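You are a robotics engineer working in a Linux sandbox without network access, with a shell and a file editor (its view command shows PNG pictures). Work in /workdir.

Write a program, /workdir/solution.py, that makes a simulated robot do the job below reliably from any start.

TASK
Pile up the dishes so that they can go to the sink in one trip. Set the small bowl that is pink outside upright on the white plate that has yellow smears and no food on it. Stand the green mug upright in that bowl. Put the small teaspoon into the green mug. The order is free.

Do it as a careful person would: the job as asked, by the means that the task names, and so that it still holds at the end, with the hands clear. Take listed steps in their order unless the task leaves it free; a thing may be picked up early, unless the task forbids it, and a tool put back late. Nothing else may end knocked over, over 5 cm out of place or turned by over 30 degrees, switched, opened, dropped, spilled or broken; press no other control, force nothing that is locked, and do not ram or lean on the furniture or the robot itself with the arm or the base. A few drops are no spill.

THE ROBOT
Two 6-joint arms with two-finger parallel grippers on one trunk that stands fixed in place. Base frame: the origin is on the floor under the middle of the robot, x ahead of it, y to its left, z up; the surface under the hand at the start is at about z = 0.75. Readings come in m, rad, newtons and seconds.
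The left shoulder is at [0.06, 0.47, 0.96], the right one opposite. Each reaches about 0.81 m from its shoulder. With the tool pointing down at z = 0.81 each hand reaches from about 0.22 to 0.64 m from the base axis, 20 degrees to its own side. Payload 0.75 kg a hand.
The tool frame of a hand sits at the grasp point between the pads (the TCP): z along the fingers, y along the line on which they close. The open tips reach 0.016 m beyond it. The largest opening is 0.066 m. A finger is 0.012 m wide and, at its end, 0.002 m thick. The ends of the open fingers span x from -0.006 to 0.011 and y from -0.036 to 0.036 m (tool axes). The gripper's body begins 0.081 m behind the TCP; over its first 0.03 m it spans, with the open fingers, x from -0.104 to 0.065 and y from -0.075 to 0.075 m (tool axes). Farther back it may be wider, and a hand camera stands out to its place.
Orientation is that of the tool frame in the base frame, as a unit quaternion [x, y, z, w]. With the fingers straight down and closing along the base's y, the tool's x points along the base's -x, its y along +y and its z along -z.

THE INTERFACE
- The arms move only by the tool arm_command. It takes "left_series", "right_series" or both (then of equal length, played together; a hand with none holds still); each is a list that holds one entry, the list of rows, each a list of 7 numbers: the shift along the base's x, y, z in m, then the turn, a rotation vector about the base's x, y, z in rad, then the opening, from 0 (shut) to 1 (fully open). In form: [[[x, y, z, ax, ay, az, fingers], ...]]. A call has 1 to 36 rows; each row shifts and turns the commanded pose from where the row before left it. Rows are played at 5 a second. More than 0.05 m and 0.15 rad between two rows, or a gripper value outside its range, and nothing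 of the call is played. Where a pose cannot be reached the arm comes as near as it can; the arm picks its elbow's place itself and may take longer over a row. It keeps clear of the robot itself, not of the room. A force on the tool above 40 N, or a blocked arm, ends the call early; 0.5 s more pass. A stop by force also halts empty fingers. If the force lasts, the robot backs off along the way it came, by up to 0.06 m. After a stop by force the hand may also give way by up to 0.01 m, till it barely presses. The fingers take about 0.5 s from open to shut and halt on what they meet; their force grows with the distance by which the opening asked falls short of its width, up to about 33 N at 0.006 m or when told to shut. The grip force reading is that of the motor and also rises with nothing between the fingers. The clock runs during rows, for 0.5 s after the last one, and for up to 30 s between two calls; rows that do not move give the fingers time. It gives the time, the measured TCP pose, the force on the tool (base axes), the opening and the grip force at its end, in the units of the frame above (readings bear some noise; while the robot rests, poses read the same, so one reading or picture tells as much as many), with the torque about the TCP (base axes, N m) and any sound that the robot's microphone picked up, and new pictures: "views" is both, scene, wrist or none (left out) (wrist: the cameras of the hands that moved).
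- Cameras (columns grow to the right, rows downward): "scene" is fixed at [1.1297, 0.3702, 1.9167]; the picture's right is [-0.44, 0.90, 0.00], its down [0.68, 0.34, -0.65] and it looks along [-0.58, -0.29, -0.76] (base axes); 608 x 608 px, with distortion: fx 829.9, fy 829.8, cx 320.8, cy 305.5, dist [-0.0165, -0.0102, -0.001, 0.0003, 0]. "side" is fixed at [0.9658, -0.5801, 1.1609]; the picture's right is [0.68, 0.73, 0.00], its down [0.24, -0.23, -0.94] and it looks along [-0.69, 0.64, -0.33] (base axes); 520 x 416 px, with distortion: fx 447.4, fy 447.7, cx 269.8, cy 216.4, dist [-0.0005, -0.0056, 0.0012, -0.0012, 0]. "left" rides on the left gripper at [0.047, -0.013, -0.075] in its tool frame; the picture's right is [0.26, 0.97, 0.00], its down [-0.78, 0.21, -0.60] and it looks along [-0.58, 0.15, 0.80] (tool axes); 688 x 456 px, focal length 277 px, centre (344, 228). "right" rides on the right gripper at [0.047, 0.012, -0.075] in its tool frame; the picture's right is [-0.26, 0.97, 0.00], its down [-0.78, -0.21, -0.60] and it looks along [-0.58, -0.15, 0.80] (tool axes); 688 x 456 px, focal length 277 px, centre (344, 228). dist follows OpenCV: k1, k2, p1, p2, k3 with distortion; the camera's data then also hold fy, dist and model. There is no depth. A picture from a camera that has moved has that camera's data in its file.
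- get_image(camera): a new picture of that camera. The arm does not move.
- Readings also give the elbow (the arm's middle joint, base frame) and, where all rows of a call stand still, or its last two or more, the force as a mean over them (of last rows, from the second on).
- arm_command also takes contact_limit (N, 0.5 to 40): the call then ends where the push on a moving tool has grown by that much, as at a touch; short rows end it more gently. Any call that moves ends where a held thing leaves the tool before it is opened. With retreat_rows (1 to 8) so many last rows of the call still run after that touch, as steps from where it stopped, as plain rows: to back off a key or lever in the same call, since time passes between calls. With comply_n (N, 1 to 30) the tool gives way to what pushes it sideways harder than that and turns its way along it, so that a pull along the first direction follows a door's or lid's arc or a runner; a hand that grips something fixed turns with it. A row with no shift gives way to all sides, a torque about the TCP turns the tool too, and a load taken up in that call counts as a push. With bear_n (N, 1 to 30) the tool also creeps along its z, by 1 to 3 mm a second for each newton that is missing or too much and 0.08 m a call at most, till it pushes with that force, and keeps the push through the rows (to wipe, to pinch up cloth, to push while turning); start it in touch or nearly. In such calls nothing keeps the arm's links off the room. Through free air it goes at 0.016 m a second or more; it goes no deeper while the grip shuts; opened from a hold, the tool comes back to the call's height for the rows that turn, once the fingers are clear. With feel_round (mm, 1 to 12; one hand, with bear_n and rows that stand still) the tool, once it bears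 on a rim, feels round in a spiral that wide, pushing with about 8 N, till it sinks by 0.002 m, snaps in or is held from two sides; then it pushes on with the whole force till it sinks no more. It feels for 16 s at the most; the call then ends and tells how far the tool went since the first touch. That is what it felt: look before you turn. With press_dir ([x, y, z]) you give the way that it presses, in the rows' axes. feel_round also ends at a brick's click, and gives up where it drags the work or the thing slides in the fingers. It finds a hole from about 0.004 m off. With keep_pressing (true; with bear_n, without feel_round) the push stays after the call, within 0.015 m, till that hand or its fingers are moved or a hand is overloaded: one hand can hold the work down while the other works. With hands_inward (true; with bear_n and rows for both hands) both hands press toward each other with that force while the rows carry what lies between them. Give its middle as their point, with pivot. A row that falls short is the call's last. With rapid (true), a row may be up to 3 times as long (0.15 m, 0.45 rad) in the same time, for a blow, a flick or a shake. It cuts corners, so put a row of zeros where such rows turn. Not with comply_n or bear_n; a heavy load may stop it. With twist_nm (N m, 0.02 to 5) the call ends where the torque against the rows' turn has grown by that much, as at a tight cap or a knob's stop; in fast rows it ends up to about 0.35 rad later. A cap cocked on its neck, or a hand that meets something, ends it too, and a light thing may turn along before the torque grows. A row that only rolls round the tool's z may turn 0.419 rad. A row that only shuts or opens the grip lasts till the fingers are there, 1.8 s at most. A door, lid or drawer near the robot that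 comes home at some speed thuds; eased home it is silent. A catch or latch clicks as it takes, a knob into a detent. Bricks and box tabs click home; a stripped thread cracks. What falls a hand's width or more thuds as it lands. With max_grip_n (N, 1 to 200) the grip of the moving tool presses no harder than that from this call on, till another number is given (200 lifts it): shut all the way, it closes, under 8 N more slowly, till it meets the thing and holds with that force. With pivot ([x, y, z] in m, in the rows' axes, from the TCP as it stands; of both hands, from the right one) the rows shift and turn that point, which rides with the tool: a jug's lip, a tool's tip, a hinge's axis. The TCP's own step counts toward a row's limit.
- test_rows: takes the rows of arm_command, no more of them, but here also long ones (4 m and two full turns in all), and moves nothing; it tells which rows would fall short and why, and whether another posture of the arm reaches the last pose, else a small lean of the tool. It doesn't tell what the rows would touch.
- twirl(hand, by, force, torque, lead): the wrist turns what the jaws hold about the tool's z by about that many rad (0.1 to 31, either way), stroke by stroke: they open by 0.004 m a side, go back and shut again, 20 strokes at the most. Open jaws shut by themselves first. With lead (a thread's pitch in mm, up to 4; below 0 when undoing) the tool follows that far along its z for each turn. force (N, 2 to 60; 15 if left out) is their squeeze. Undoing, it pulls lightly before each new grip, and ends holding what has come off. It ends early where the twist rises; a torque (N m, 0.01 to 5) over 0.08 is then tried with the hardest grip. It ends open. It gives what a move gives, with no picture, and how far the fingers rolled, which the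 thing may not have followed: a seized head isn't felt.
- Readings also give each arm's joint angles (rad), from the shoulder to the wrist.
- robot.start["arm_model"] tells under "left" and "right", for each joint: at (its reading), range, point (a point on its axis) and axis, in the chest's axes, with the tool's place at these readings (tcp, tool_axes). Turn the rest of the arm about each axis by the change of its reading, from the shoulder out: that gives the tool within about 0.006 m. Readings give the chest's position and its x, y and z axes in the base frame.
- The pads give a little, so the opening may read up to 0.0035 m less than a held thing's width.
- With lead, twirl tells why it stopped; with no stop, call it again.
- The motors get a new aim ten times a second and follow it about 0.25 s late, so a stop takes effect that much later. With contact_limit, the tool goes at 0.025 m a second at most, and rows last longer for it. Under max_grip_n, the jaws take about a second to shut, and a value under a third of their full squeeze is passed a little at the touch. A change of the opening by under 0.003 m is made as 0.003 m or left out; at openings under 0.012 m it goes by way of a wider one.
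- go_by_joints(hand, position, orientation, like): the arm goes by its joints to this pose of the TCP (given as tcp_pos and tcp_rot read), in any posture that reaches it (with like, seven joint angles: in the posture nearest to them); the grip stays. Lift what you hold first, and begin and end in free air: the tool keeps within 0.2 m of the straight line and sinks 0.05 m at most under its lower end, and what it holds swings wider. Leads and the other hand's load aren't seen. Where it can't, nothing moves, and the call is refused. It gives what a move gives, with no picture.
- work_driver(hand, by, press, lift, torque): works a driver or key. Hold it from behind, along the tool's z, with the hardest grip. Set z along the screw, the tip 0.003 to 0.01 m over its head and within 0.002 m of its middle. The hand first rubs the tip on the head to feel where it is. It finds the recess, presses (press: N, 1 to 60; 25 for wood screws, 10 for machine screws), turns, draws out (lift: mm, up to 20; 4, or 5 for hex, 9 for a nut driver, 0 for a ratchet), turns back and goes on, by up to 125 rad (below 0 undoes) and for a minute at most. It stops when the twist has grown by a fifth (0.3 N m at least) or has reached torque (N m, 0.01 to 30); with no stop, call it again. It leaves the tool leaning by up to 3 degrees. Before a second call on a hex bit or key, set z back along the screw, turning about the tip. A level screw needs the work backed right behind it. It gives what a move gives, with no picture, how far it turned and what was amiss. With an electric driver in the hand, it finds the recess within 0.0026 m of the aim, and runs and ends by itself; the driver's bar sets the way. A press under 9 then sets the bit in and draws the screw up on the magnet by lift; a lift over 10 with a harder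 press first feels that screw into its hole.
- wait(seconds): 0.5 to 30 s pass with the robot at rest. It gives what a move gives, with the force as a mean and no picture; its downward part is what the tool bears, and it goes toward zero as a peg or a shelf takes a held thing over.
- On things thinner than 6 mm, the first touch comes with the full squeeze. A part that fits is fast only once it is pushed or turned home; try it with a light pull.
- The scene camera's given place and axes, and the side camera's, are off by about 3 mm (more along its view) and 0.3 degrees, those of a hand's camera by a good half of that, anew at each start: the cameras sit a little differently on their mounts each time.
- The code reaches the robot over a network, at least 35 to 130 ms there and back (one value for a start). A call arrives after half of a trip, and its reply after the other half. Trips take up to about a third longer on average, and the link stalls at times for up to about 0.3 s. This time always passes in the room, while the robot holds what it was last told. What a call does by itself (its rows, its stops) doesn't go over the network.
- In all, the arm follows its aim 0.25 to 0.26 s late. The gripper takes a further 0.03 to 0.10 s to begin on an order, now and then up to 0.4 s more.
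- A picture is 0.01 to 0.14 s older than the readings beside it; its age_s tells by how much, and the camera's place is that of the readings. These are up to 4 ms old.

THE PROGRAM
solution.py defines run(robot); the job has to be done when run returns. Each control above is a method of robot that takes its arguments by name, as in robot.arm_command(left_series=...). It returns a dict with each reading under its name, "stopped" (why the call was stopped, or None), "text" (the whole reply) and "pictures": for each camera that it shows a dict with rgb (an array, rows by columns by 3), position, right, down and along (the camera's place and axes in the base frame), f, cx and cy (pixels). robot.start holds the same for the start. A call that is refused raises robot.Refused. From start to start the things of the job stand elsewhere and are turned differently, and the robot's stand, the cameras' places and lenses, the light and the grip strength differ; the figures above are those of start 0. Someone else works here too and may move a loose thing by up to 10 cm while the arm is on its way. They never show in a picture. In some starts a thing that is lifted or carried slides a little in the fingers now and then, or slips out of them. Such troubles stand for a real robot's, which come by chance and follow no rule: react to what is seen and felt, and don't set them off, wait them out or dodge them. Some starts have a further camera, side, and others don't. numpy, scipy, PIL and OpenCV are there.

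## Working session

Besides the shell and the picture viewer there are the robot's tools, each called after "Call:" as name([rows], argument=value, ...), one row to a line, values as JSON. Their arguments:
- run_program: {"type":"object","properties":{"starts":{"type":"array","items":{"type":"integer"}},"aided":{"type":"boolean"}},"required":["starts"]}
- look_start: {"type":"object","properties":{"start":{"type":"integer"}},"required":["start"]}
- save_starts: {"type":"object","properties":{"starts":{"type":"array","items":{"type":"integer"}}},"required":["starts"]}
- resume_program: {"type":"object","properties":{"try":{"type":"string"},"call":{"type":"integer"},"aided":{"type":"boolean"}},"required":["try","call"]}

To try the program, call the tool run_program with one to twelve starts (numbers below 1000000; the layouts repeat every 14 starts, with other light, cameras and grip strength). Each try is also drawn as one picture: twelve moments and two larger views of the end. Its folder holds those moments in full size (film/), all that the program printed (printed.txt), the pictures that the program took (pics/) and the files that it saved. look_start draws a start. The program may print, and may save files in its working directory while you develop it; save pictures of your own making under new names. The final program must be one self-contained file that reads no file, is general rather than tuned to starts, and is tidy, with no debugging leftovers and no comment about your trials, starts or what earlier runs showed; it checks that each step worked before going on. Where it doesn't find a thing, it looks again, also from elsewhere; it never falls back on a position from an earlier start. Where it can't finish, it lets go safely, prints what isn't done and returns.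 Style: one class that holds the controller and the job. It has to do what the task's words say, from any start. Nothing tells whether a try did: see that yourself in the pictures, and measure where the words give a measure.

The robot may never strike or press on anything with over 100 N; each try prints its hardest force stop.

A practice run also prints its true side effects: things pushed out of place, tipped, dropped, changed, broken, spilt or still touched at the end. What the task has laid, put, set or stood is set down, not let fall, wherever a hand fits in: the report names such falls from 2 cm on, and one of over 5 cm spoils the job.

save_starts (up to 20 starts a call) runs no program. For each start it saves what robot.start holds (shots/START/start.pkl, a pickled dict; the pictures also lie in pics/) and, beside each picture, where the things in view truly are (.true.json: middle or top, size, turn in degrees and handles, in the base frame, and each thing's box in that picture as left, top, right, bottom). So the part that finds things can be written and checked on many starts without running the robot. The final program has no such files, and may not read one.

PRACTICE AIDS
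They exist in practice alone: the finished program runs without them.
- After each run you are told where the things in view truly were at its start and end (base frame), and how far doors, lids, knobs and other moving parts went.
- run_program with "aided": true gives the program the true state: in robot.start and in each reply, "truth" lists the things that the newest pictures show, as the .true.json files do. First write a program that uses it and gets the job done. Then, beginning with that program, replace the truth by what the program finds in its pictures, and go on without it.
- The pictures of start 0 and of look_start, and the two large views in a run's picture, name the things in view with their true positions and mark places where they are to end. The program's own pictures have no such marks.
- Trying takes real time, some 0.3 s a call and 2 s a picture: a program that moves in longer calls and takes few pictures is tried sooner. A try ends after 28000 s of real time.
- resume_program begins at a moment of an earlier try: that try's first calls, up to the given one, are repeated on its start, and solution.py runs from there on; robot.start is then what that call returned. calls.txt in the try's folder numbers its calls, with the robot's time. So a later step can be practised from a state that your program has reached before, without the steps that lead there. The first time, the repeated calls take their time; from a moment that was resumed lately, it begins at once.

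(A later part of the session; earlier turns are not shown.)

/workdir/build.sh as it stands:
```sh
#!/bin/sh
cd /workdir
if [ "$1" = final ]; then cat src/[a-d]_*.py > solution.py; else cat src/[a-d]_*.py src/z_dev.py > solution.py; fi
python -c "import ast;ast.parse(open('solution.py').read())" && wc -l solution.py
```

```bash
cd /workdir; head -c 29000 src/d_job.py
```

```text
# ------------------------------------------------------------------- the job

class DishPiler:
    """Sees the dishes, moves the arms and does the job.

    A step that does not go as expected raises RuntimeError; the hand then lets
    go safely and the job goes on from a fresh look at the table.
    """

    def __init__(self, robot):
        self.robot = robot
        self.joints, self.gap = {}, {}
        self.take_readings(robot.start)
        self.sliding = {hand: np.zeros(6) for hand in HANDS}
        self.opening = {hand: 1.0 for hand in HANDS}
        # Where each tool truly is beside its reading, how sure that is, and in which posture it was found.
        self.error = {hand: np.zeros(6) for hand in HANDS}
        self.doubt = {hand: np.diag(np.square([0.008] * 3 + [0.04] * 3)) for hand in HANDS}
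        self.checked_at = dict(self.joints)
        self.casts = {}
        self.things = {}
        self.clutter = MAST
        self.handle_votes = np.zeros(72)
        self.held = None
        self.spoon_in = False

    # ---- motion

    def take_readings(self, reply):
        for hand, side in zip(HANDS, (-1, 1)):
            self.joints[hand] = np.array(reply[hand + '_joint angles'])[[0, 1, 3, 4, 5, 6]] * (side, 1, 1, side, 1, side)
            self.gap[hand] = reply[hand + '_finger_gap']

    def tool(self, hand):
        return nudged(forward(hand, self.joints[hand]), self.error[hand])

    def solve(self, hand, tools):
        return inverse(hand, nudged(tools, -self.error[hand]))

    def send(self, hand, moves):
        rows = np.c_[moves, np.full(len(moves), self.opening[hand])]
        for part in np.array_split(rows, (len(rows) + 35) // 36):
            reply = self.robot.arm_command(**{hand + '_series': [part.tolist()]})
            self.take_readings(reply)
            if reply['stopped']:
                raise RuntimeError(f'the {hand} arm was stopped: {reply["stopped"]}')

    def set_gap(self, hand, gap):
        self.opening[hand] = gap / FULL_GAP
        self.send(hand, np.zeros((2, 6)))

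    def follow(self, hand, path, speed):
        """Go along a joint path, with the aim ahead of the joints by their sag and friction."""
        path = paced(hand, np.vstack([self.joints[hand], path]), speed)
        sliding = [self.sliding[hand]]
        for step in np.diff(path, axis=0):
            sliding.append(np.clip(sliding[-1] + step / 0.002, -1, 1))
        self.sliding[hand] = sliding[-1]
        aims = forward(hand, path + lead(path, np.array(sliding)))
        moves = np.c_[np.diff(aims[:, :3, 3], axis=0), turn_between(aims[:-1], aims[1:])]
        pieces = np.maximum(np.linalg.norm(moves[:, :3], axis=1) / 0.048,
                            np.linalg.norm(moves[:, 3:], axis=1) / 0.145).astype(int) + 1
        self.send(hand, np.repeat(moves / pieces[:, None], pieces, axis=0))

    def settle(self, hand, goal, tolerance=0.003):
        for _ in range(3):
            tool = self.tool(hand)
            if max(np.linalg.norm(goal[:3, 3] - tool[:3, 3]), 0.12 * np.linalg.norm(turn_between(tool, goal))) < tolerance:
                return
            errors = self.solve(hand, goal) - self.joints[hand]
            self.follow(hand, self.joints[hand] + errors * (np.abs(errors) > 0.002), 0.015)

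    def smooth(self, path):
        return strain(path).max() < 1.25 and np.abs(np.diff(path, axis=0)).max() < 0.6

    def glide(self, hand, goal, speed=0.015, tolerance=0.003):
        """Move the tool along a straight line."""
        path = self.solve(hand, straight(self.tool(hand), goal))
        if not self.smooth(path):
            raise RuntimeError(f'the {hand} arm cannot go straight there')
        self.follow(hand, path, speed)
        self.settle(hand, goal, tolerance)

    def travel(self, hand, goal):
        """Swing to a posture, raised by the shoulder over all that stands on the table."""
        path = np.linspace(self.joints[hand], goal, 40)
        points = np.r_[BODY, FINGERS]
        obstacles = np.r_[self.obstacles()[1:], TABLE_TOP]
        if self.held:
            points = np.r_[points, placed(self.held.pose, underside(self.held.name))]
        else:
            obstacles[-1, 3] += 0.1
        tools = forward(hand, path)
        far = (np.linalg.norm(tools[:, :3, 3] - tools[[0, -1], None, :3, 3], axis=-1).max(1) > 0.05).any()
        lifted = path.copy()
        for _ in range(4 * far):
            tools = nudged(forward(hand, lifted), self.error[hand])
            rises = ramped(rise_over(placed(tools, points), obstacles, 0.04), tools[:, :3, 3])
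            lifted[:, 1] -= rises / np.maximum(np.linalg.norm((tools[:, :3, 3] - SHOULDER[hand])[:, :2], axis=1), 0.3)
        self.follow(hand, np.vstack([lifted, goal]), 0.02 if self.held else 0.04)

    def park(self, hand):
        if np.abs(self.joints[hand] - PARKED).max() > 0.1:
            self.travel(hand, PARKED)

    def land(self, hand, expected, beyond):
        """Lower the tool in short steps till it is borne, or is `beyond` the height at which it should be."""
        heights = [self.tool(hand)[2, 3]]
        while heights[-1] > expected - beyond:
            self.follow(hand, self.solve(hand, shifted(self.tool(hand), -0.004 * UP)), 0.01)
            heights.append(self.tool(hand)[2, 3])
            steps = 2 if heights[-1] < expected + 0.007 else 4
            if len(heights) > steps and heights[-1 - steps] - heights[-1] < 0.0015 * steps:
                break
        return heights[-1] - expected

    # ---- seeing

    def snap(self, camera):
        view = make_view(self.robot.get_image(camera=camera)['pictures'][camera], self.casts.get(camera))
        self.casts[camera] = view.cast
        return view

    def standing(self):
        """The round things that are not in the hand, uppermost first."""
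        return {name: self.things[name] for name in ('mug', 'bowl', 'plate')
                if name in self.things and not (self.held and self.held.name == name)}

    def stacked(self, name):
        support = self.standing().get(SUPPORT.get(name))
        return support is not None and name in self.things and apart(self.things[name], support) < 0.05

    def uncovered(self, view, name):
        """A view without what stands or is held in front of a round thing."""
        order = ['mug', 'bowl', 'plate']
        if self.held and self.held.name in order:
            order.insert(0, order.pop(order.index(self.held.name)))
        return behind(view, {other: self.things[other] for other in order[:order.index(name)] if other in self.things})

    def freedom(self, name, spread):
        """Spreads of a standing thing's pose; a mug in the bowl may lean."""
        if name == 'mug' and self.stacked(name):
            return np.array([spread, spread, 0.002, 0.08, 0.08, 1e-5])
        return np.array([spread, spread, 1e-5, 1e-5, 1e-5, 1e-5])

    def relocate(self, view, name, area, least):
        """Search an area for a round thing and note its place; False if it does not show there."""
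        view = self.uncovered(view, name)
        found = [frame for frame, score in find_round(view, name, area) if score > least]
        if name == 'plate' and not self.stacked('bowl'):
            found = [frame for frame in found for yellow, food in [plate_marks(view, frame)] if yellow > 0.02 and food < 0.1]
        if not found:
            return False
        known = self.things.get(name)
        if name == 'mug' and known is not None and apart(known, found[0]) < 0.01:
            found[0][:3, :3] = about('z', yaw_of(known))
        elif name == 'mug':
            self.handle_votes[:] = 0.0
        self.things[name] = found[0]
        return True

    def rest_on_support(self, view, name):
        """Slide a thing along the line of sight to the height of what it stands on, and fit it there."""
        frame = self.things[name]
        height = TABLE
        if self.stacked(name):
            height = self.things[SUPPORT[name]][2, 3] + ROUND[SUPPORT[name]].floor
        sight = view.camera[:3, 3] - frame[:3, 3]
        frame = shifted(frame, sight * (height - frame[2, 3]) / sight[2])
        self.things[name] = refined(self.uncovered(view, name), name, frame, self.freedom(name, 0.01))[0]

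    def note_handle(self, view):
        """Turn the mug's frame toward where the views so far show its handle."""
        mug = self.things['mug']
        mug = mug @ pose(rotation=about('z', -yaw_of(mug)))
        self.handle_votes += handle_evidence(view, mug)
        votes = sum(np.roll(self.handle_votes, step) for step in (-1, 0, 0, 1))
        self.things['mug'] = mug @ pose(rotation=about('z', circle(72)[votes.argmax()]))

    def survey(self):
        """Find everything on the table with both arms out of the way."""
        for hand in HANDS:
            self.park(hand)
        view = self.snap('scene')
        for name in ('mug', 'bowl', 'plate'):
            known = self.things.get(name)
            if known is not None and self.relocate(view, name, around(known, 0.04), 0.15):
                continue
            if not self.relocate(view, name, WORK_AREA, 0.2):
                self.things.pop(name, None)
        for name in reversed(self.standing()):
            self.rest_on_support(view, name)
        if 'mug' in self.things:
            self.note_handle(view)

        free = behind(view, self.standing(), 4)
        plates = [frame for frame, score in find_round(free, 'plate', WORK_AREA) if score > 0.2]
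        free = behind(free, {'plate': frame for frame in plates}, 5)
        cups = [frame for frame, score in find_round(free, 'cup', WORK_AREA) if score > 0.4]
        self.clutter = np.array([MAST[0]] + [[*frame[:2, 3], radius, TABLE + height] for frames, radius, height in (
            (plates, 0.1, 0.045), (cups, 0.05, 0.1), (find_jugs(view), 0.1, 0.24)) for frame in frames])
        spoon, score = find_spoon(free, SPOON_AREA)
        self.things.pop('spoon', None)
        if score > 0.5:
            self.things['spoon'] = spoon
        return view

    def look(self, hand):
        """Fit the hand's true pose, what it holds and what stands around to the scene
        picture and the hand's own. Gives, for each camera, the round things it bears out."""
        scene, wrist = self.snap('scene'), self.snap(hand)
        read = forward(hand, self.joints[hand])
        mount = np.linalg.inv(read) @ wrist.camera
        moved = np.abs(self.joints[hand] - self.checked_at[hand]).max()
        doubt = self.doubt[hand] + np.diag(np.square([min(0.001 + 0.006 * moved, 0.006)] * 3
                                                     + [min(0.01 + 0.03 * moved, 0.035)] * 3))
        error, held = self.error[hand], self.held if self.held and self.held.name in ROUND else None
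        wrist.camera = nudged(read, error) @ mount

        background = wrist
        if held:
            in_hand = np.diag(np.square([0.004, 0.002, 0.004, 0.08, 0.08, 0.05]))
            slide = searched(lambda x, slack: evidence(wrist, held.name, nudged(np.eye(4), x) @ held.pose, slack, mount),
                             np.zeros(6), in_hand)
            self.things[held.name] = nudged(read, error) @ nudged(np.eye(4), slide) @ held.pose
            background = behind(wrist, {held.name: self.things[held.name]}, 4)

        for name, frame in self.standing().items():
            if not shows(self.uncovered(scene, name), name, frame) and self.relocate(scene, name, around(frame, 0.13), 0.3):
                self.rest_on_support(scene, name)
        standing = self.standing()

        def agreement(errors, slack):
            cameras = nudged(read, errors) @ mount
            return sum(evidence(background, name, np.broadcast_to(frame, cameras.shape), slack, cameras)
                       for name, frame in standing.items())

        found = searched(agreement, error, doubt)
        wrist.camera = nudged(read, found) @ mount
        names = list(standing) + ([held.name] if held else [])
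        if held:
            self.things[held.name] = nudged(read, found) @ nudged(np.eye(4), slide) @ held.pose

        def sightings():
            views = [(camera, name, self.uncovered(view, name)) for camera, view in (('scene', scene), (hand, wrist)) for name in names]
            return [(camera, name, view) for camera, name, view in views if shows(view, name, self.things[name], slack=4)]

        seen = sightings()

        def state(x):
            tool = nudged(read, error + x[:6])
            frames = {name: nudged(frame, x[6 + 6 * i:12 + 6 * i]) for i, (name, frame) in enumerate(standing.items())}
            if held:
                frames[held.name] = tool @ nudged(np.eye(4), x[-6:]) @ held.pose
            return frames, {'scene': scene.camera, hand: tool @ mount}

        def drawn(x):
            frames, cameras = state(x)
            return [(view, name, frames[name], cameras[camera]) for camera, name, view in seen]

        priors = [doubt] + [np.diag(self.freedom(name, 0.003) ** 2) for name in standing] + ([in_hand] if held else [])
        x = np.r_[found - error, np.zeros(6 * len(standing)), slide if held else []]
        if seen:
            x, covariance = fit_outlines(drawn, x, np.linalg.inv(block_diag(*priors)), (5, 4, 3, 2, 2))
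            frames, cameras = state(x)
            self.things.update(frames)
            self.error[hand], self.doubt[hand], self.checked_at[hand] = error + x[:6], covariance[:6, :6], self.joints[hand]
            if held:
                held.pose = nudged(np.eye(4), x[-6:]) @ held.pose
        wrist.camera = self.tool(hand) @ mount
        seen = sightings()
        if 'mug' in standing and (hand, 'mug') in [sighting[:2] for sighting in seen]:
            self.note_handle(wrist)
        return SimpleNamespace(scene=scene, wrist=wrist, in_scene={name for camera, name, _ in seen if camera == 'scene'},
                               in_wrist={name for camera, name, _ in seen if camera == hand})

    # ---- planning

    def obstacles(self, *leave_out):
        leave_out += (self.held.name,) if self.held else ()
        return np.concatenate([self.clutter] + [cylinders(name, frame) for name, frame in self.things.items()
                                                if name not in leave_out])

    def hold_costs(self, hand, name, frames, holds, most=1.0):
        """What it costs to hold a thing at each of these poses in each of these ways; inf where it can't be."""
        tools = frames[:, None] @ holds
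        rise = 0.1 * (frames[:, None, 2, 0] < -0.5) + 0.06 + 0.03 * (name == 'mug')
        stages = np.stack([tools, standing_off(tools), shifted(tools, rise[..., None] * UP)])
        joints = self.solve(hand, stages)
        strains = strain(joints).max(0)
        usable = (strains < most) & (np.ptp(joints, axis=0).max(-1) < 1.0)
        if name == 'spoon':
            usable &= (frames[:, None, 2, 0] > -0.5) | (placed(holds, 0.016 * UP[None])[:, 0, 0] < -0.008)
        costs = np.full(usable.shape, np.inf)
        tools = tools[usable]
        support = (SUPPORT[name],) if name != 'mug' else ()
        room = np.minimum(clearance(placed(tools, BODY), np.r_[self.obstacles(name), TABLE_TOP]),
                          clearance(placed(tools, FINGERS), self.obstacles(name, *support)) + 0.008)
        costs[usable] = np.where(room > 0.012, 1.5 * strains[usable] ** 2 + 3 * np.clip((0.04 - room) / 0.028, 0, 1) ** 2, np.inf)
        return costs, joints[0]

    def route(self, hand, name, hold, start, goal):
        """The joint path on which an upright thing is carried over the others to above its goal, or None."""
        swing = (yaw_of(goal @ np.linalg.inv(start)) + np.pi) % (2 * np.pi) - np.pi
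        share = np.linspace(0, 1, 30)
        points = np.r_[underside(name), placed(hold, BODY)]
        for angle in (swing, swing - 2 * np.pi * np.sign(swing)):
            frames = pose(start[:3, 3] + share[:, None] * (goal[:3, 3] - start[:3, 3]),
                          about('z', angle * (share - 1) + yaw_of(goal)))
            rises = rise_over(placed(frames, points), np.r_[self.obstacles(name), TABLE_TOP], 0.022)
            path = self.solve(hand, shifted(frames, ramped(rises, frames[:, :3, 3])[:, None] * UP) @ hold)
            if self.smooth(path):
                return path
        return None

    def cheapest(self, name, pick, put, goals):
        """The cheapest pair of a grasp and a goal between which the thing can be carried."""
        holds, options = grasps(name)[0], []
        for hand in HANDS:
            (first, start), (second, end) = pick[hand], put[hand]
            total = first + second + 0.08 * np.square(end - start)[..., 3:].sum(-1)
            for flat in np.argsort(total, axis=None)[:60]:
                options.append((total.flat[flat], hand, *np.unravel_index(flat, total.shape)))
        for cost, hand, goal, hold in sorted(option for option in options if option[0] < np.inf):
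            if name == 'spoon' or self.route(hand, name, holds[hold], self.things[name], goals[goal]) is not None:
                return SimpleNamespace(cost=cost, hand=hand, hold=holds[hold], goal=goals[goal], direct=True)
        return SimpleNamespace(cost=np.inf)

    def free_spots(self, name):
        """Poses on the bare table amid the dishes at which a thing can be left for another grasp."""
        spots = on_level(((0.32, 0.6), (-0.3, 0.25)), 0.04)
        spots = spots[clearance(spots[:, None, :3, 3] - UP, self.obstacles(name)) > 0.095]
        return (spots[:, None] @ pose(rotation=about('z', circle(24 if name == 'spoon' else 4)))).reshape(-1, 4, 4)

    def plan(self, name):
        """Which hand takes a thing how, and where it goes: to its support, or first to a free spot."""
        holds, effort = grasps(name)
        goals = resting_poses(name, self.things[SUPPORT[name]])
        pick = {hand: self.hold_costs(hand, name, self.things[name][None], holds) for hand in HANDS}
        pick = {hand: (costs + effort, joints) for hand, (costs, joints) in pick.items()}
        put = {hand: self.hold_costs(hand, name, goals, holds) for hand in HANDS}
        best = self.cheapest(name, pick, put, goals)
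        spots = self.free_spots(name)
        if best.cost > 4.0 and len(spots):
            stop = {hand: self.hold_costs(hand, name, spots, holds) for hand in HANDS}
            onward = np.min([(stop[hand][0] + effort + put[hand][0].min(0)).min(1) for hand in HANDS], 0) + 3.0
            relay = self.cheapest(name, pick, {hand: (costs + onward[:, None], joints) for hand, (costs, joints) in stop.items()}, spots)
            relay.direct = False
            best = min(best, relay, key=lambda option: option.cost)
        if best.cost == np.inf:
            raise RuntimeError(f'no hand can bring the {name} to the {SUPPORT[name]}')
        return best

    # ---- handling

    def approach(self, name):
        """Bring a hand before a thing, following the thing if it has been moved."""
        for _ in range(4):
            plan, planned = self.plan(name), self.things[name]
            for hand in HANDS:
                if hand != plan.hand:
                    self.park(hand)
            self.opening[plan.hand] = OPEN_GAP[name] / FULL_GAP
            self.travel(plan.hand, self.solve(plan.hand, shifted(standing_off(planned @ plan.hold), 0.015 * UP)))
            for _ in range(3):
                self.sight(plan.hand, name)
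                if apart(self.things[name], planned) > 0.02 or np.linalg.norm(turn_between(self.things[name], planned)) > 0.3:
                    break
                stand = standing_off(self.things[name] @ plan.hold)
                tool = self.tool(plan.hand)
                if np.linalg.norm(stand[:3, 3] - tool[:3, 3]) < 0.008 and np.linalg.norm(turn_between(stand, tool)) < 0.05:
                    return plan
                self.glide(plan.hand, stand)
        raise RuntimeError(f'the {name} does not stay in its place')

    def sight(self, hand, name):
        """Make sure of a thing's place, as the hand's own camera sees it."""
        seen = self.look(hand)
        if name == 'spoon':
            spoon, score = find_spoon(behind(seen.wrist, self.standing(), 4), around(self.things[name], 0.1))
            if score > 0.4:
                self.things[name] = spoon
                return
        if name not in seen.in_wrist | seen.in_scene:
            raise RuntimeError(f'the {name} is not where it was')

    def pick(self, name, plan):
        hand, planned = plan.hand, self.things[name]
        grasp = planned @ plan.hold
        if name == 'spoon':
            self.glide(hand, raised(grasp, 0.02))
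            self.error[hand][2] -= self.land(hand, grasp[2, 3], 0.02) + 0.001
        else:
            self.glide(hand, raised(grasp, 0.04), tolerance=0.005)
            self.glide(hand, grasp, 0.01)
        self.sight(hand, name)
        if apart(self.things[name] @ plan.hold, grasp) > 0.02:
            raise RuntimeError(f'the {name} has moved')
        self.set_gap(hand, 0.0)
        if self.gap[hand] < HOLDING_GAP:
            raise RuntimeError(f'the fingers missed the {name}')
        tool = self.tool(hand)
        in_hand = np.linalg.inv(tool) @ self.things[name]
        in_hand[1, 3] -= (in_hand @ plan.hold)[1, 3]
        self.held = SimpleNamespace(hand=hand, name=name, pose=in_hand, origin=self.things[name])
        self.glide(hand, shifted(tool, 0.035 * UP), 0.01, 0.01)
        self.check_hold()

    def check_hold(self):
        """Look at the held thing, which may have slid in the fingers."""
        hand, name = self.held.hand, self.held.name
        if self.gap[hand] < HOLDING_GAP:
            raise RuntimeError(f'the {name} has slipped out of the fingers')
        seen = self.look(hand)
        self.things[name] = self.tool(hand) @ self.held.pose
        return seen

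    def carry(self, goals, height):
        """Bring the held thing to a height above the best of these poses, and give that pose's index."""
        hand, name, hold = self.held.hand, self.held.name, np.linalg.inv(self.held.pose)
        costs, joints = self.hold_costs(hand, name, goals, hold[None], 1.15)
        costs = costs[:, 0] + 0.3 * np.square(joints[:, 0] - self.joints[hand])[:, 3:].sum(1)
        for best in [index for index in np.argsort(costs) if costs[index] < np.inf]:
            above = shifted(goals[best], height * UP)
            if name == 'spoon':
                self.travel(hand, self.solve(hand, above @ hold))
            elif (path := self.route(hand, name, hold, self.things[name], above)) is not None:
                self.follow(hand, path, 0.02)
            else:
                continue
            self.settle(hand, above @ hold)
            return best
        raise RuntimeError(f'the {name} cannot be carried to its place')

    def deliver(self, spot=None):
        """Carry the held thing to its support, or else to a spot on the table, and set it down."""
        hand, name = self.held.hand, self.held.name
        support = SUPPORT[name] if spot is None else None

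        def goals():
            return resting_poses(name, self.things[support]) if support else spot[None]

        hover = ROUND[support].height - ROUND[support].floor + 0.025 if support else 0.035
        best = self.carry(goals(), hover + 0.04 * (support == 'mug'))
        for _ in range(4):
            seen = self.check_hold()
            if support and support not in seen.in_scene | seen.in_wrist:
                raise RuntimeError(f'the {support} is not where it was')
            goal = goals()[best]
            if apart(self.things[name], goal) > 0.02:
                best = self.carry(goals(), hover)
            elif apart(self.things[name], goal) > 0.006 or self.things[name][2, 3] > goal[2, 3] + hover + 0.02:
                self.glide(hand, shifted(goal, hover * UP) @ np.linalg.inv(self.held.pose))
            else:
                break
        else:
            raise RuntimeError(f'the {name} does not come to rest above its place')
        self.glide(hand, shifted(goal, 0.022 * UP) @ np.linalg.inv(self.held.pose), 0.012)
        self.check_hold()
        if apart(goals()[best], goal) > 0.015:
            raise RuntimeError(f'the {support} has moved')
        goal = goals()[best] @ np.linalg.inv(self.held.pose)
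        self.glide(hand, shifted(goal, 0.01 * UP), 0.008)
        self.land(hand, goal[2, 3], 0.0)
        self.let_go(hand)
        self.spoon_in = support == 'mug'

    def let_go(self, hand):
        if self.held:
            self.things[self.held.name] = self.tool(hand) @ self.held.pose
        self.held = None
        self.set_gap(hand, max(0.03, self.opening[hand] * FULL_GAP))
        self.glide(hand, raised(self.tool(hand), 0.05), 0.012, 0.02)

    def back_off(self):
        """After a trouble: put down what is still held, and draw the hand away."""
        for hand in HANDS:
            if np.abs(self.joints[hand] - PARKED).max() < 0.1:
                continue
            with suppress(RuntimeError, self.robot.Refused):
                self.send(hand, np.zeros((2, 6)))
                if self.held and self.gap[hand] > HOLDING_GAP:
                    self.glide(hand, shifted(self.tool(hand), 0.03 * UP), tolerance=0.02)
                    self.check_hold()
                    self.deliver(self.held.origin)
                    continue
            with suppress(RuntimeError, self.robot.Refused):
                if self.held and self.gap[hand] > HOLDING_GAP:
                    tool = self.tool(hand)
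                    lowest = placed(tool @ self.held.pose, underside(self.held.name))[:, 2].min()
                    self.land(hand, tool[2, 3] - lowest + TABLE, 0.0)
            with suppress(RuntimeError, self.robot.Refused):
                self.let_go(hand)

    # ---- the steps

    def vantage(self, target, distance):
        """Bring a hand's camera to where it looks down on a point, and give that hand."""
        options = []
        for hand in HANDS:
            outward_way = np.arctan2(*(target - SHOULDER[hand])[1::-1])
            tools = (pose(target, about('z', outward_way) @ about('y', np.pi - np.radians(np.arange(-10, 41, 5))))
                     @ pose((0.0, 0.0, -distance)))
            joints = self.solve(hand, tools)
            costs = strain(joints) + 0.5 * (1 + tools[:, 2, 2])
            options.append((costs.min(), hand, joints[costs.argmin()]))
        _, hand, joints = min(options, key=lambda option: option[0])
        self.opening[hand] = 1.0
        self.travel(hand, joints)
        return hand

    def sits(self, name):
        """Whether the bowl or the mug stands upright amid its support."""
        return (self.stacked(name) and apart(self.things[name], self.things[SUPPORT[name]]) < 0.022
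                and tilt_of(self.things[name]) < 12)

    def next_thing(self):
        for name in ('plate', 'bowl', 'mug'):
            if name not in self.things:
                raise RuntimeError(f'the {name} was not found')
        for name in ('bowl', 'mug'):
            if not self.sits(name):
                return name
        if self.spoon_in:
            self.look(self.vantage(self.things['mug'][:3, 3] + 0.09 * UP, 0.13))
            return None
        if 'spoon' not in self.things:
            raise RuntimeError('the spoon was not found')
        return 'spoon'

    def run(self):
        for _ in range(10):
            try:
                self.survey()
                name = self.next_thing()
                if name is None:
                    break
                plan = self.approach(name)
                self.pick(name, plan)
                self.deliver(None if plan.direct else plan.goal)
            except (RuntimeError, self.robot.Refused) as trouble:
                print('Trouble:', trouble)
                self.back_off()
        for hand in HANDS:
            self.park(hand)


def run(robot):
    DishPiler(robot).run()
```

```bash
cd /workdir; tail -c +29001 src/d_job.py
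```

```text
(no output)
```

```bash
cd /workdir; cat edit.py show.sh; cat dev_view.py; ./build.sh; ls runs
```

```text
def sub(f,a,b):
    f='/workdir/src/'+{'a':'a_head.py','b':'b_vision.py','c':'c_arms.py','d':'d_job.py','z':'z_dev.py'}[f]
    s=open(f).read(); assert s.count(a)==1,(a,s.count(a)); open(f,'w').write(s.replace(a,b))
def cut(f,a,b,new):
    f='/workdir/src/'+{'a':'a_head.py','b':'b_vision.py','c':'c_arms.py','d':'d_job.py','z':'z_dev.py'}[f]
    s=open(f).read(); assert s.count(a)==1,(a,s.count(a)); i=s.index(a); k=s.index(b,i) if b else len(s); open(f,'w').write(s[:i]+new+s[k:])
#!/bin/sh
# show.sh RUN FROM : compact printed log
f=$(ls -d /workdir/runs/$1*|head -1)/printed.txt
tail -n +${2:-1} $f | sed -E 's/ p \([^)]*\)(\[[^]]*\])?//; s/0\.([0-9]{3})/.\1/g' | cut -c1-${3:-190}
from dev_lib import *
from PIL import Image
import copy
class Run:
    def __init__(s,tag):
        s.dir=glob.glob(f'/workdir/runs/{tag}*')[0]; s.log,s.snaps=pickle.load(open(s.dir+'/log.pkl','rb'))
        s.files={}; 
        nums={c:sorted(glob.glob(f'{s.dir}/pics/*_{c}.png')) for c in ('scene','left','right','side')}
        for n,name,kw,rep in s.log:
            for c in rep['pictures']: s.files[n,c]=nums[c].pop(0)
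        s.looks=[x for x in s.snaps if x[0] in('look','survey')]
    def pic(s,n,c):
        rep=[e for e in s.log if e[0]==n][0][3]
        return dict(rep['pictures'][c],rgb=np.array(Image.open(s.files[n,c]).convert('RGB')))
    def pics(s,snap):
        kind,hand,n=snap[:3]
        if n==0: return {c:s.pic(0,c) for c in ('scene','left','right')}
        out={}
        for (k,c) in sorted(s.files):
            if k>n and k<=n+2 and c not in out: out[c]=s.pic(k,c)
        return out
    def find(s,n): return min(s.looks,key=lambda x:abs(x[2]+(2 if x[0]=='look' else 1)-n))
    def job(s,state):
        j=DishPiler.__new__(DishPiler); vars(j).update(copy.deepcopy(state)); j.park=lambda h:None; return j
def draw(v,rgb,things,camera=None,scale=1):
    camera=v.camera if camera is None else camera
    im=cv2.resize(np.ascontiguousarray(rgb[:,:,::-1]),None,fx=scale,fy=scale,interpolation=cv2.INTER_CUBIC)
    for n,f in things.items():
        if n=='spoon': P=spoon_points(SPOON[:,0],(-1,1))
        else:
            P=outline(v,n,f,camera,40)[0]
            if n=='mug': P=np.r_[P,np.insert(HANDLE,1,0.0,axis=1)]
        for u in project(v,placed(f,P),camera):
            if abs(u).max()<3000: cv2.circle(im,tuple(int(round(a)) for a in (u+0.5)*scale-0.5),1,(255,255,0),-1)
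    return im
def panel(R,snap,state=None,gain=1.0):
    kind,hand,n,before,after,truth=snap; st=state or after; P=R.pics(snap); j=R.job(st)
    v=make_view(P['scene']); im=draw(v,P['scene']['rgb'],j.things,scale=1.5)
    c=project(v,(j.tool(hand)[:3,3] if hand else j.things.get('plate',pose((0.4,0,0.8)))[:3,3]+(0.08,0,0.03))[None])[0]*1.5
    a=cv2.getRectSubPix(im,(342,342),(float(c[0]),float(c[1])))
    if hand:
        w=make_view(P[hand]); cam=j.tool(hand)@np.linalg.inv(forward(hand,j.joints[hand]))@w.camera
        b=draw(w,P[hand]['rgb'],j.things,cam,0.75)
    else: b=cv2.resize(P['scene']['rgb'][133:,:,::-1],(516,342))
    out=np.hstack([a,b]); out=np.clip(out*gain,0,255).astype(np.uint8); cv2.putText(out,str(n+(2 if hand else 1)),(4,18),0,0.6,(0,255,255),2); return out
def sheet(ims,cols,path='viz/a.png'):
    while len(ims)%cols: ims.append(np.zeros_like(ims[0]))
    cv2.imwrite(path,np.vstack([np.hstack(ims[i:i+cols]) for i in range(0,len(ims),cols)]))
if __name__=='__main__':
    R=Run(sys.argv[1]); sheet([panel(R,R.find(int(n)),gain=1.25) for n in sys.argv[2:]],2)
1298 solution.py
002_start0
003_start1
003_start17
003_start3
006_start10
007_start10
008_start10
009_start10
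009_start5
```

Call:
run_program(starts=[0,8,2,4], aided=true)

```text
start 0: the program ran to its end; ended at 258 s after 129 calls; force stops 0; side effects: none; picture: runs/010_start0/film.png
truly, at the start (base frame, m): small bowl middle [0.427, 0.224, 0.781], turned -115.0 degrees; curry plate middle [0.292, -0.047, 0.764], turned 93.0 degrees; mug middle [0.492, 0.008, 0.797], turned -168.0 degrees; teaspoon middle [0.644, -0.107, 0.757], turned -123.0 degrees; toothpick holder middle [0.279, -0.261, 0.764], turned -46.0 degrees; holder cap middle [0.254, -0.284, 0.764], turned -49.0 degrees; tumbler middle [0.53, 0.395, 0.796], turned -90.0 degrees; bread crumb middle [0.61, 0.25, 0.752], turned -90.0 degrees
truly, at the end (base frame, m): small bowl middle [0.297, -0.054, 0.786], turned -147.0 degrees; curry plate middle [0.292, -0.047, 0.764], turned 93.0 degrees; mug middle [0.29, -0.05, 0.822], turned 160.0 degrees; teaspoon middle [0.644, -0.107, 0.757], turned -123.0 degrees; jug lid middle [0.482, -0.502, 0.97], turned 28.0 degrees; water jug middle [0.46, -0.514, 0.859], turned 28.0 degrees; yoghurt plate middle [0.296, -0.605, 0.764], turned -15.0 degrees; jug lid middle [0.551, -0.67, 0.997], turned 2.0 degrees; holder cap middle [0.254, -0.284, 0.764], turned -49.0 degrees; toothpick holder middle [0.279, -0.261, 0.764], turned -46.0 degrees; water jug middle [0.529, -0.671, 0.869], turned 2.0 degrees; tumbler middle [0.53, 0.395, 0.796], turned -90.0 degrees
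9 206s look r S:bmp W: e[0, 0, 0] r[0.0, 0.0, 0.0] g0.0402 s (0.650 -0.100 0.750 t0)[6 7 0 T0]
Trouble: the spoon is not where it was
114 217s SURVEY m (0.305 -0.054 0.773 t2)[-3 4 -1 T3] b (0.300 -0.051 0.755 t0)[3 3 -0 T0] p (0.296 -0.042 0.750 t0)[4 5 -0 T0] s (0.649 -0.101 0.750 t0)[5 6 0 T0]
PLAN spoon right 5.79 relay tilt 29 29
117 226s look r S:bmp W: e[0, 0, 0] r[0.0, 0.0, 0.0] g0.0402 s (0.649 -0.101 0.750 t0)[5 6 0 T0]
Trouble: the spoon is not where it was
122 237s SURVEY m (0.297 -0.056 0.773 t5)[-7 2 -0 T3] b (0.299 -0.051 0.755 t0)[2 3 -0 T0] p (0.295 -0.043 0.750 t0)[3 4 -0 T0] s (0.649 -0.101 0.750 t0)[5 6 0 T0]
PLAN spoon right 5.81 relay tilt 29 29
125 247s look r S:bmp W: e[0, 0, 0] r[0.0, 0.0, 0.0] g0.0402 s (0.649 -0.101 0.750 t0)[5 6 0 T0]
Trouble: the spoon is not where it was
                                                                                                                                                                                                                                                                                                                                                                                                                                                                                                                                                                                                                                                                                                                                                                                                                                                                                                                                                                                                                                                                                                                                                                                                                                                                                                                                                                                                                                                                                                                                                             TRUTH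 {'bowl': ([0.297, -0.054, 0.786], 0), 'plate': ([0.292, -0.047, 0.764], 0), 'mug': ([0.29, -0.05, 0.822], 3), 'spoon': ([0.644, -0.107, 0.757], 0)}
END calls 129 clock 257.8 cpu 42

start 8: the program ran to its end; ended at 113 s after 71 calls; force stops 0; side effects: none; picture: runs/010_start8/film.png
truly, at the start (base frame, m): small bowl middle [0.278, 0.146, 0.781], turned 94.0 degrees; curry plate middle [0.34, -0.224, 0.764], turned -120.0 degrees; mug middle [0.648, -0.099, 0.797], turned -139.0 degrees; teaspoon middle [0.621, -0.366, 0.757], turned -177.0 degrees; toothpick holder middle [0.278, -0.411, 0.764], turned -46.0 degrees; tumbler middle [0.53, 0.245, 0.796], turned -90.0 degrees; holder cap middle [0.254, -0.434, 0.764], turned -49.0 degrees; bread crumb middle [0.61, 0.1, 0.752], turned -90.0 degrees; bread crumb middle [0.617, 0.111, 0.752], turned 10.0 degrees; mug middle [0.665, 0.225, 0.797], turned 110.0 degrees
truly, at the end (base frame, m): small bowl middle [0.339, -0.219, 0.786], turned 83.0 degrees; curry plate middle [0.34, -0.224, 0.764], turned -120.0 degrees; mug middle [0.668, -0.013, 0.797], turned -124.0 degrees; teaspoon middle [0.621, -0.366, 0.757], turned -177.0 degrees; jug lid middle [0.482, -0.652, 0.97], turned 28.0 degrees; holder cap middle [0.254, -0.434, 0.764], turned -49.0 degrees; toothpick holder middle [0.278, -0.411, 0.764], turned -46.0 degrees; water jug middle [0.46, -0.664, 0.859], turned 28.0 degrees; yoghurt plate middle [0.296, -0.755, 0.764], turned -15.0 degrees
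 (0.680 0.009 0.750 t0)[1 7 0 T0] b (0.339 -0.212 0.755 t0)[0 7 -0 T0] p (0.342 -0.216 0.750 t0)[2 8 -0 T0] s (0.623 -0.359 0.750 t0)[2 7 0 T0]
Trouble: no hand can bring the mug to the bowl
69 104s SURVEY m (0.680 0.009 0.750 t0)[1 7 0 T0] b (0.340 -0.212 0.755 t0)[1 7 -0 T0] p (0.342 -0.216 0.750 t0)[2 8 -0 T0] s (0.624 -0.360 0.750 t0)[3 6 0 T0]
Trouble: no hand can bring the mug to the bowl
70 104s SURVEY m (0.680 0.009 0.750 t0)[1 7 0 T0] b (0.340 -0.212 0.755 t0)[1 7 -0 T0] p (0.342 -0.216 0.750 t0)[2 8 -0 T0] s (0.623 -0.359 0.750 t0)[2 7 0 T0]
Trouble: no hand can bring the mug to the bowl
71 104s SURVEY m (0.680 0.009 0.750 t0)[1 7 0 T0] b (0.340 -0.212 0.755 t0)[1 7 -0 T0] p (0.342 -0.216 0.750 t0)[2 8 -0 T0] s (0.624 -0.360 0.750 t0)[3 6 0 T0]
Trouble: no hand can bring the mug to the bowl
                                                                                                                                                                                                                                                                                                                                                                                                                                                                                                                                                                                                                                                                                                                                                                                                                                                                                                                                                                                                                                                                                                                                                                                                                                                                                                                                                                                                                                                                                                                                                             TRUTH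 {'bowl': ([0.339, -0.219, 0.786], 0), 'plate': ([0.34, -0.224, 0.764], 0), 'mug': ([0.668, -0.013, 0.797], 0), 'spoon': ([0.621, -0.366, 0.757], 0)}
END calls 71 clock 103.5 cpu 21

start 2: the program ran to its end; ended at 254 s after 130 calls; force stops 0; side effects: none; picture: runs/010_start2/film.png
truly, at the start (base frame, m): small bowl middle [0.35, 0.037, 0.781], turned 40.0 degrees; curry plate middle [0.296, -0.202, 0.764], turned 100.0 degrees; mug middle [0.467, 0.056, 0.797], turned 86.0 degrees; teaspoon middle [0.617, -0.111, 0.757], turned -156.0 degrees; tumbler middle [0.48, 0.295, 0.796], turned -90.0 degrees; toothpick holder middle [0.229, -0.361, 0.764], turned -46.0 degrees; holder cap middle [0.204, -0.384, 0.764], turned -49.0 degrees; mug middle [0.615, 0.275, 0.797], turned 110.0 degrees
truly, at the end (base frame, m): small bowl middle [0.305, -0.197, 0.786], turned 21.0 degrees; curry plate middle [0.296, -0.202, 0.764], turned 100.0 degrees; mug middle [0.306, -0.188, 0.821], turned 78.0 degrees; teaspoon middle [0.617, -0.111, 0.757], turned -156.0 degrees; jug lid middle [0.432, -0.602, 0.97], turned 28.0 degrees; water jug middle [0.41, -0.614, 0.859], turned 28.0 degrees; holder cap middle [0.204, -0.384, 0.764], turned -49.0 degrees; toothpick holder middle [0.229, -0.361, 0.764], turned -46.0 degrees; jug lid middle [0.501, -0.77, 0.997], turned 2.0 degrees; yoghurt plate middle [0.246, -0.705, 0.764], turned -15.0 degrees; tumbler middle [0.48, 0.295, 0.796], turned -90.0 degrees
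ok r S:mp W: e[8, 11, -8] r[-2.5, -2.3, 3.1] g0.0401 s (0.626 -0.108 0.750 t0)[9 3 0 T0]
Trouble: the spoon is not where it was
115 214s SURVEY m (0.308 -0.199 0.773 t1)[7 6 -0 T5] b (0.313 -0.191 0.755 t0)[8 6 -0 T0] p (0.305 -0.197 0.750 t0)[9 5 -0 T0] s (0.626 -0.108 0.750 t0)[9 3 0 T0]
PLAN spoon right 3.77 relay tilt 27 27
118 224s look r S:bp W: e[8, 11, -8] r[-2.5, -2.3, 3.1] g0.0401 s (0.626 -0.108 0.750 t0)[9 3 0 T0]
Trouble: the spoon is not where it was
123 234s SURVEY m (0.308 -0.200 0.773 t1)[7 6 -0 T5] b (0.314 -0.192 0.755 t0)[9 5 -0 T0] p (0.305 -0.197 0.750 t0)[9 5 -0 T0] s (0.626 -0.108 0.750 t0)[9 3 0 T0]
PLAN spoon right 3.77 relay tilt 27 27
126 244s look r S:bp W: e[8, 11, -8] r[-2.5, -2.3, 3.1] g0.0401 s (0.626 -0.108 0.750 t0)[9 3 0 T0]
Trouble: the spoon is not where it was
                                                                                                                                                                                                                                                                                                                                                                                                                                                                                                                                                                                                                                                                                                                                                                                                                                                                                                                                                                                                                                                                                                                                                                                                                                                                                                                                                                                                                                                                                                                                                             TRUTH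 {'bowl': ([0.305, -0.197, 0.786], 0), 'plate': ([0.296, -0.202, 0.764], 0), 'mug': ([0.306, -0.188, 0.821], 5), 'spoon': ([0.617, -0.111, 0.757], 0)}
END calls 130 clock 254.4 cpu 46

start 4: the program ran to its end; ended at 211 s after 148 calls; force stops 7, the hardest at 40 N; side effects: none; picture: runs/010_start4/film.png
truly, at the start (base frame, m): small bowl middle [0.412, 0.218, 0.781], turned 51.0 degrees; curry plate middle [0.35, -0.026, 0.764], turned 2.0 degrees; mug middle [0.589, 0.112, 0.797], turned -91.0 degrees; teaspoon middle [0.541, -0.087, 0.757], turned -175.0 degrees; toothpick holder middle [0.279, -0.261, 0.764], turned -46.0 degrees; holder cap middle [0.254, -0.284, 0.764], turned -49.0 degrees
truly, at the end (base frame, m): small bowl middle [0.352, -0.027, 0.786], turned 27.0 degrees; curry plate middle [0.35, -0.026, 0.764], turned 2.0 degrees; mug middle [0.348, -0.035, 0.821], turned -125.0 degrees; teaspoon middle [0.541, -0.087, 0.757], turned -175.0 degrees; chicken scrap middle [0.63, -0.332, 0.765], turned -117.0 degrees; chicken bone middle [0.645, -0.339, 0.766], turned -142.0 degrees; flatbread piece middle [0.665, -0.342, 0.758]; chicken scrap middle [0.672, -0.345, 0.765], turned -105.0 degrees; chicken scrap middle [0.651, -0.359, 0.767], turned -70.0 degrees; bread plate middle [0.675, -0.355, 0.764], turned -80.0 degrees; serving spoon middle [0.717, -0.357, 0.78], turned -125.0 degrees; toothpick holder middle [0.279, -0.261, 0.764], turned -46.0 degrees; bread crumb middle [0.61, 0.25, 0.752], turned -90.0 degrees; holder cap middle [0.254, -0.284, 0.764], turned -49.0 degrees; bread crumb middle [0.617, 0.261, 0.752], turned 10.0 degrees; salt shaker middle [0.86, 0.15, 0.794], turned -90.0 degrees
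~~~^^^^^^
  File "solution.py", line 760, in park
    self.travel(hand, PARKED)
    ~~~~~~~~~~~^^^^^^^^^^^^^^
  File "solution.py", line 756, in travel
    self.follow(hand, np.vstack([lifted, goal]), 0.02 if self.held else 0.04)
    ~~~~~~~~~~~^^^^^^^^^^^^^^^^^^^^^^^^^^^^^^^^^^^^^^^^^^^^^^^^^^^^^^^^^^^^^^
  File "solution.py", line 719, in follow
    self.send(hand, np.repeat(moves / pieces[:, None], pieces, axis=0))
    ~~~~~~~~~^^^^^^^^^^^^^^^^^^^^^^^^^^^^^^^^^^^^^^^^^^^^^^^^^^^^^^^^^^
  File "solution.py", line 702, in send
    raise RuntimeError(f'the {hand} arm was stopped: {reply["stopped"]}')
RuntimeError: the right arm was stopped: stopped in row 6 (right hand): the force on the tool passed its limit at 40 N (the readings are from after the stop); the commanded pose is now the measured one

                                                                                                                                                                                                                                                                                                                                                                                                                                                                                                                                                                                                                                                                                                                                                                                                                                                                                                                                                                                                                                                                                                                                                                                                                                                                                                                                                                                                                                                                                                                                                             TRUTH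 {'bowl': ([0.352, -0.027, 0.786], 0), 'plate': ([0.35, -0.026, 0.764], 0), 'mug': ([0.348, -0.035, 0.821], 3), 'spoon': ([0.541, -0.087, 0.757], 0)}
END calls 148 clock 211.3 cpu 32
```

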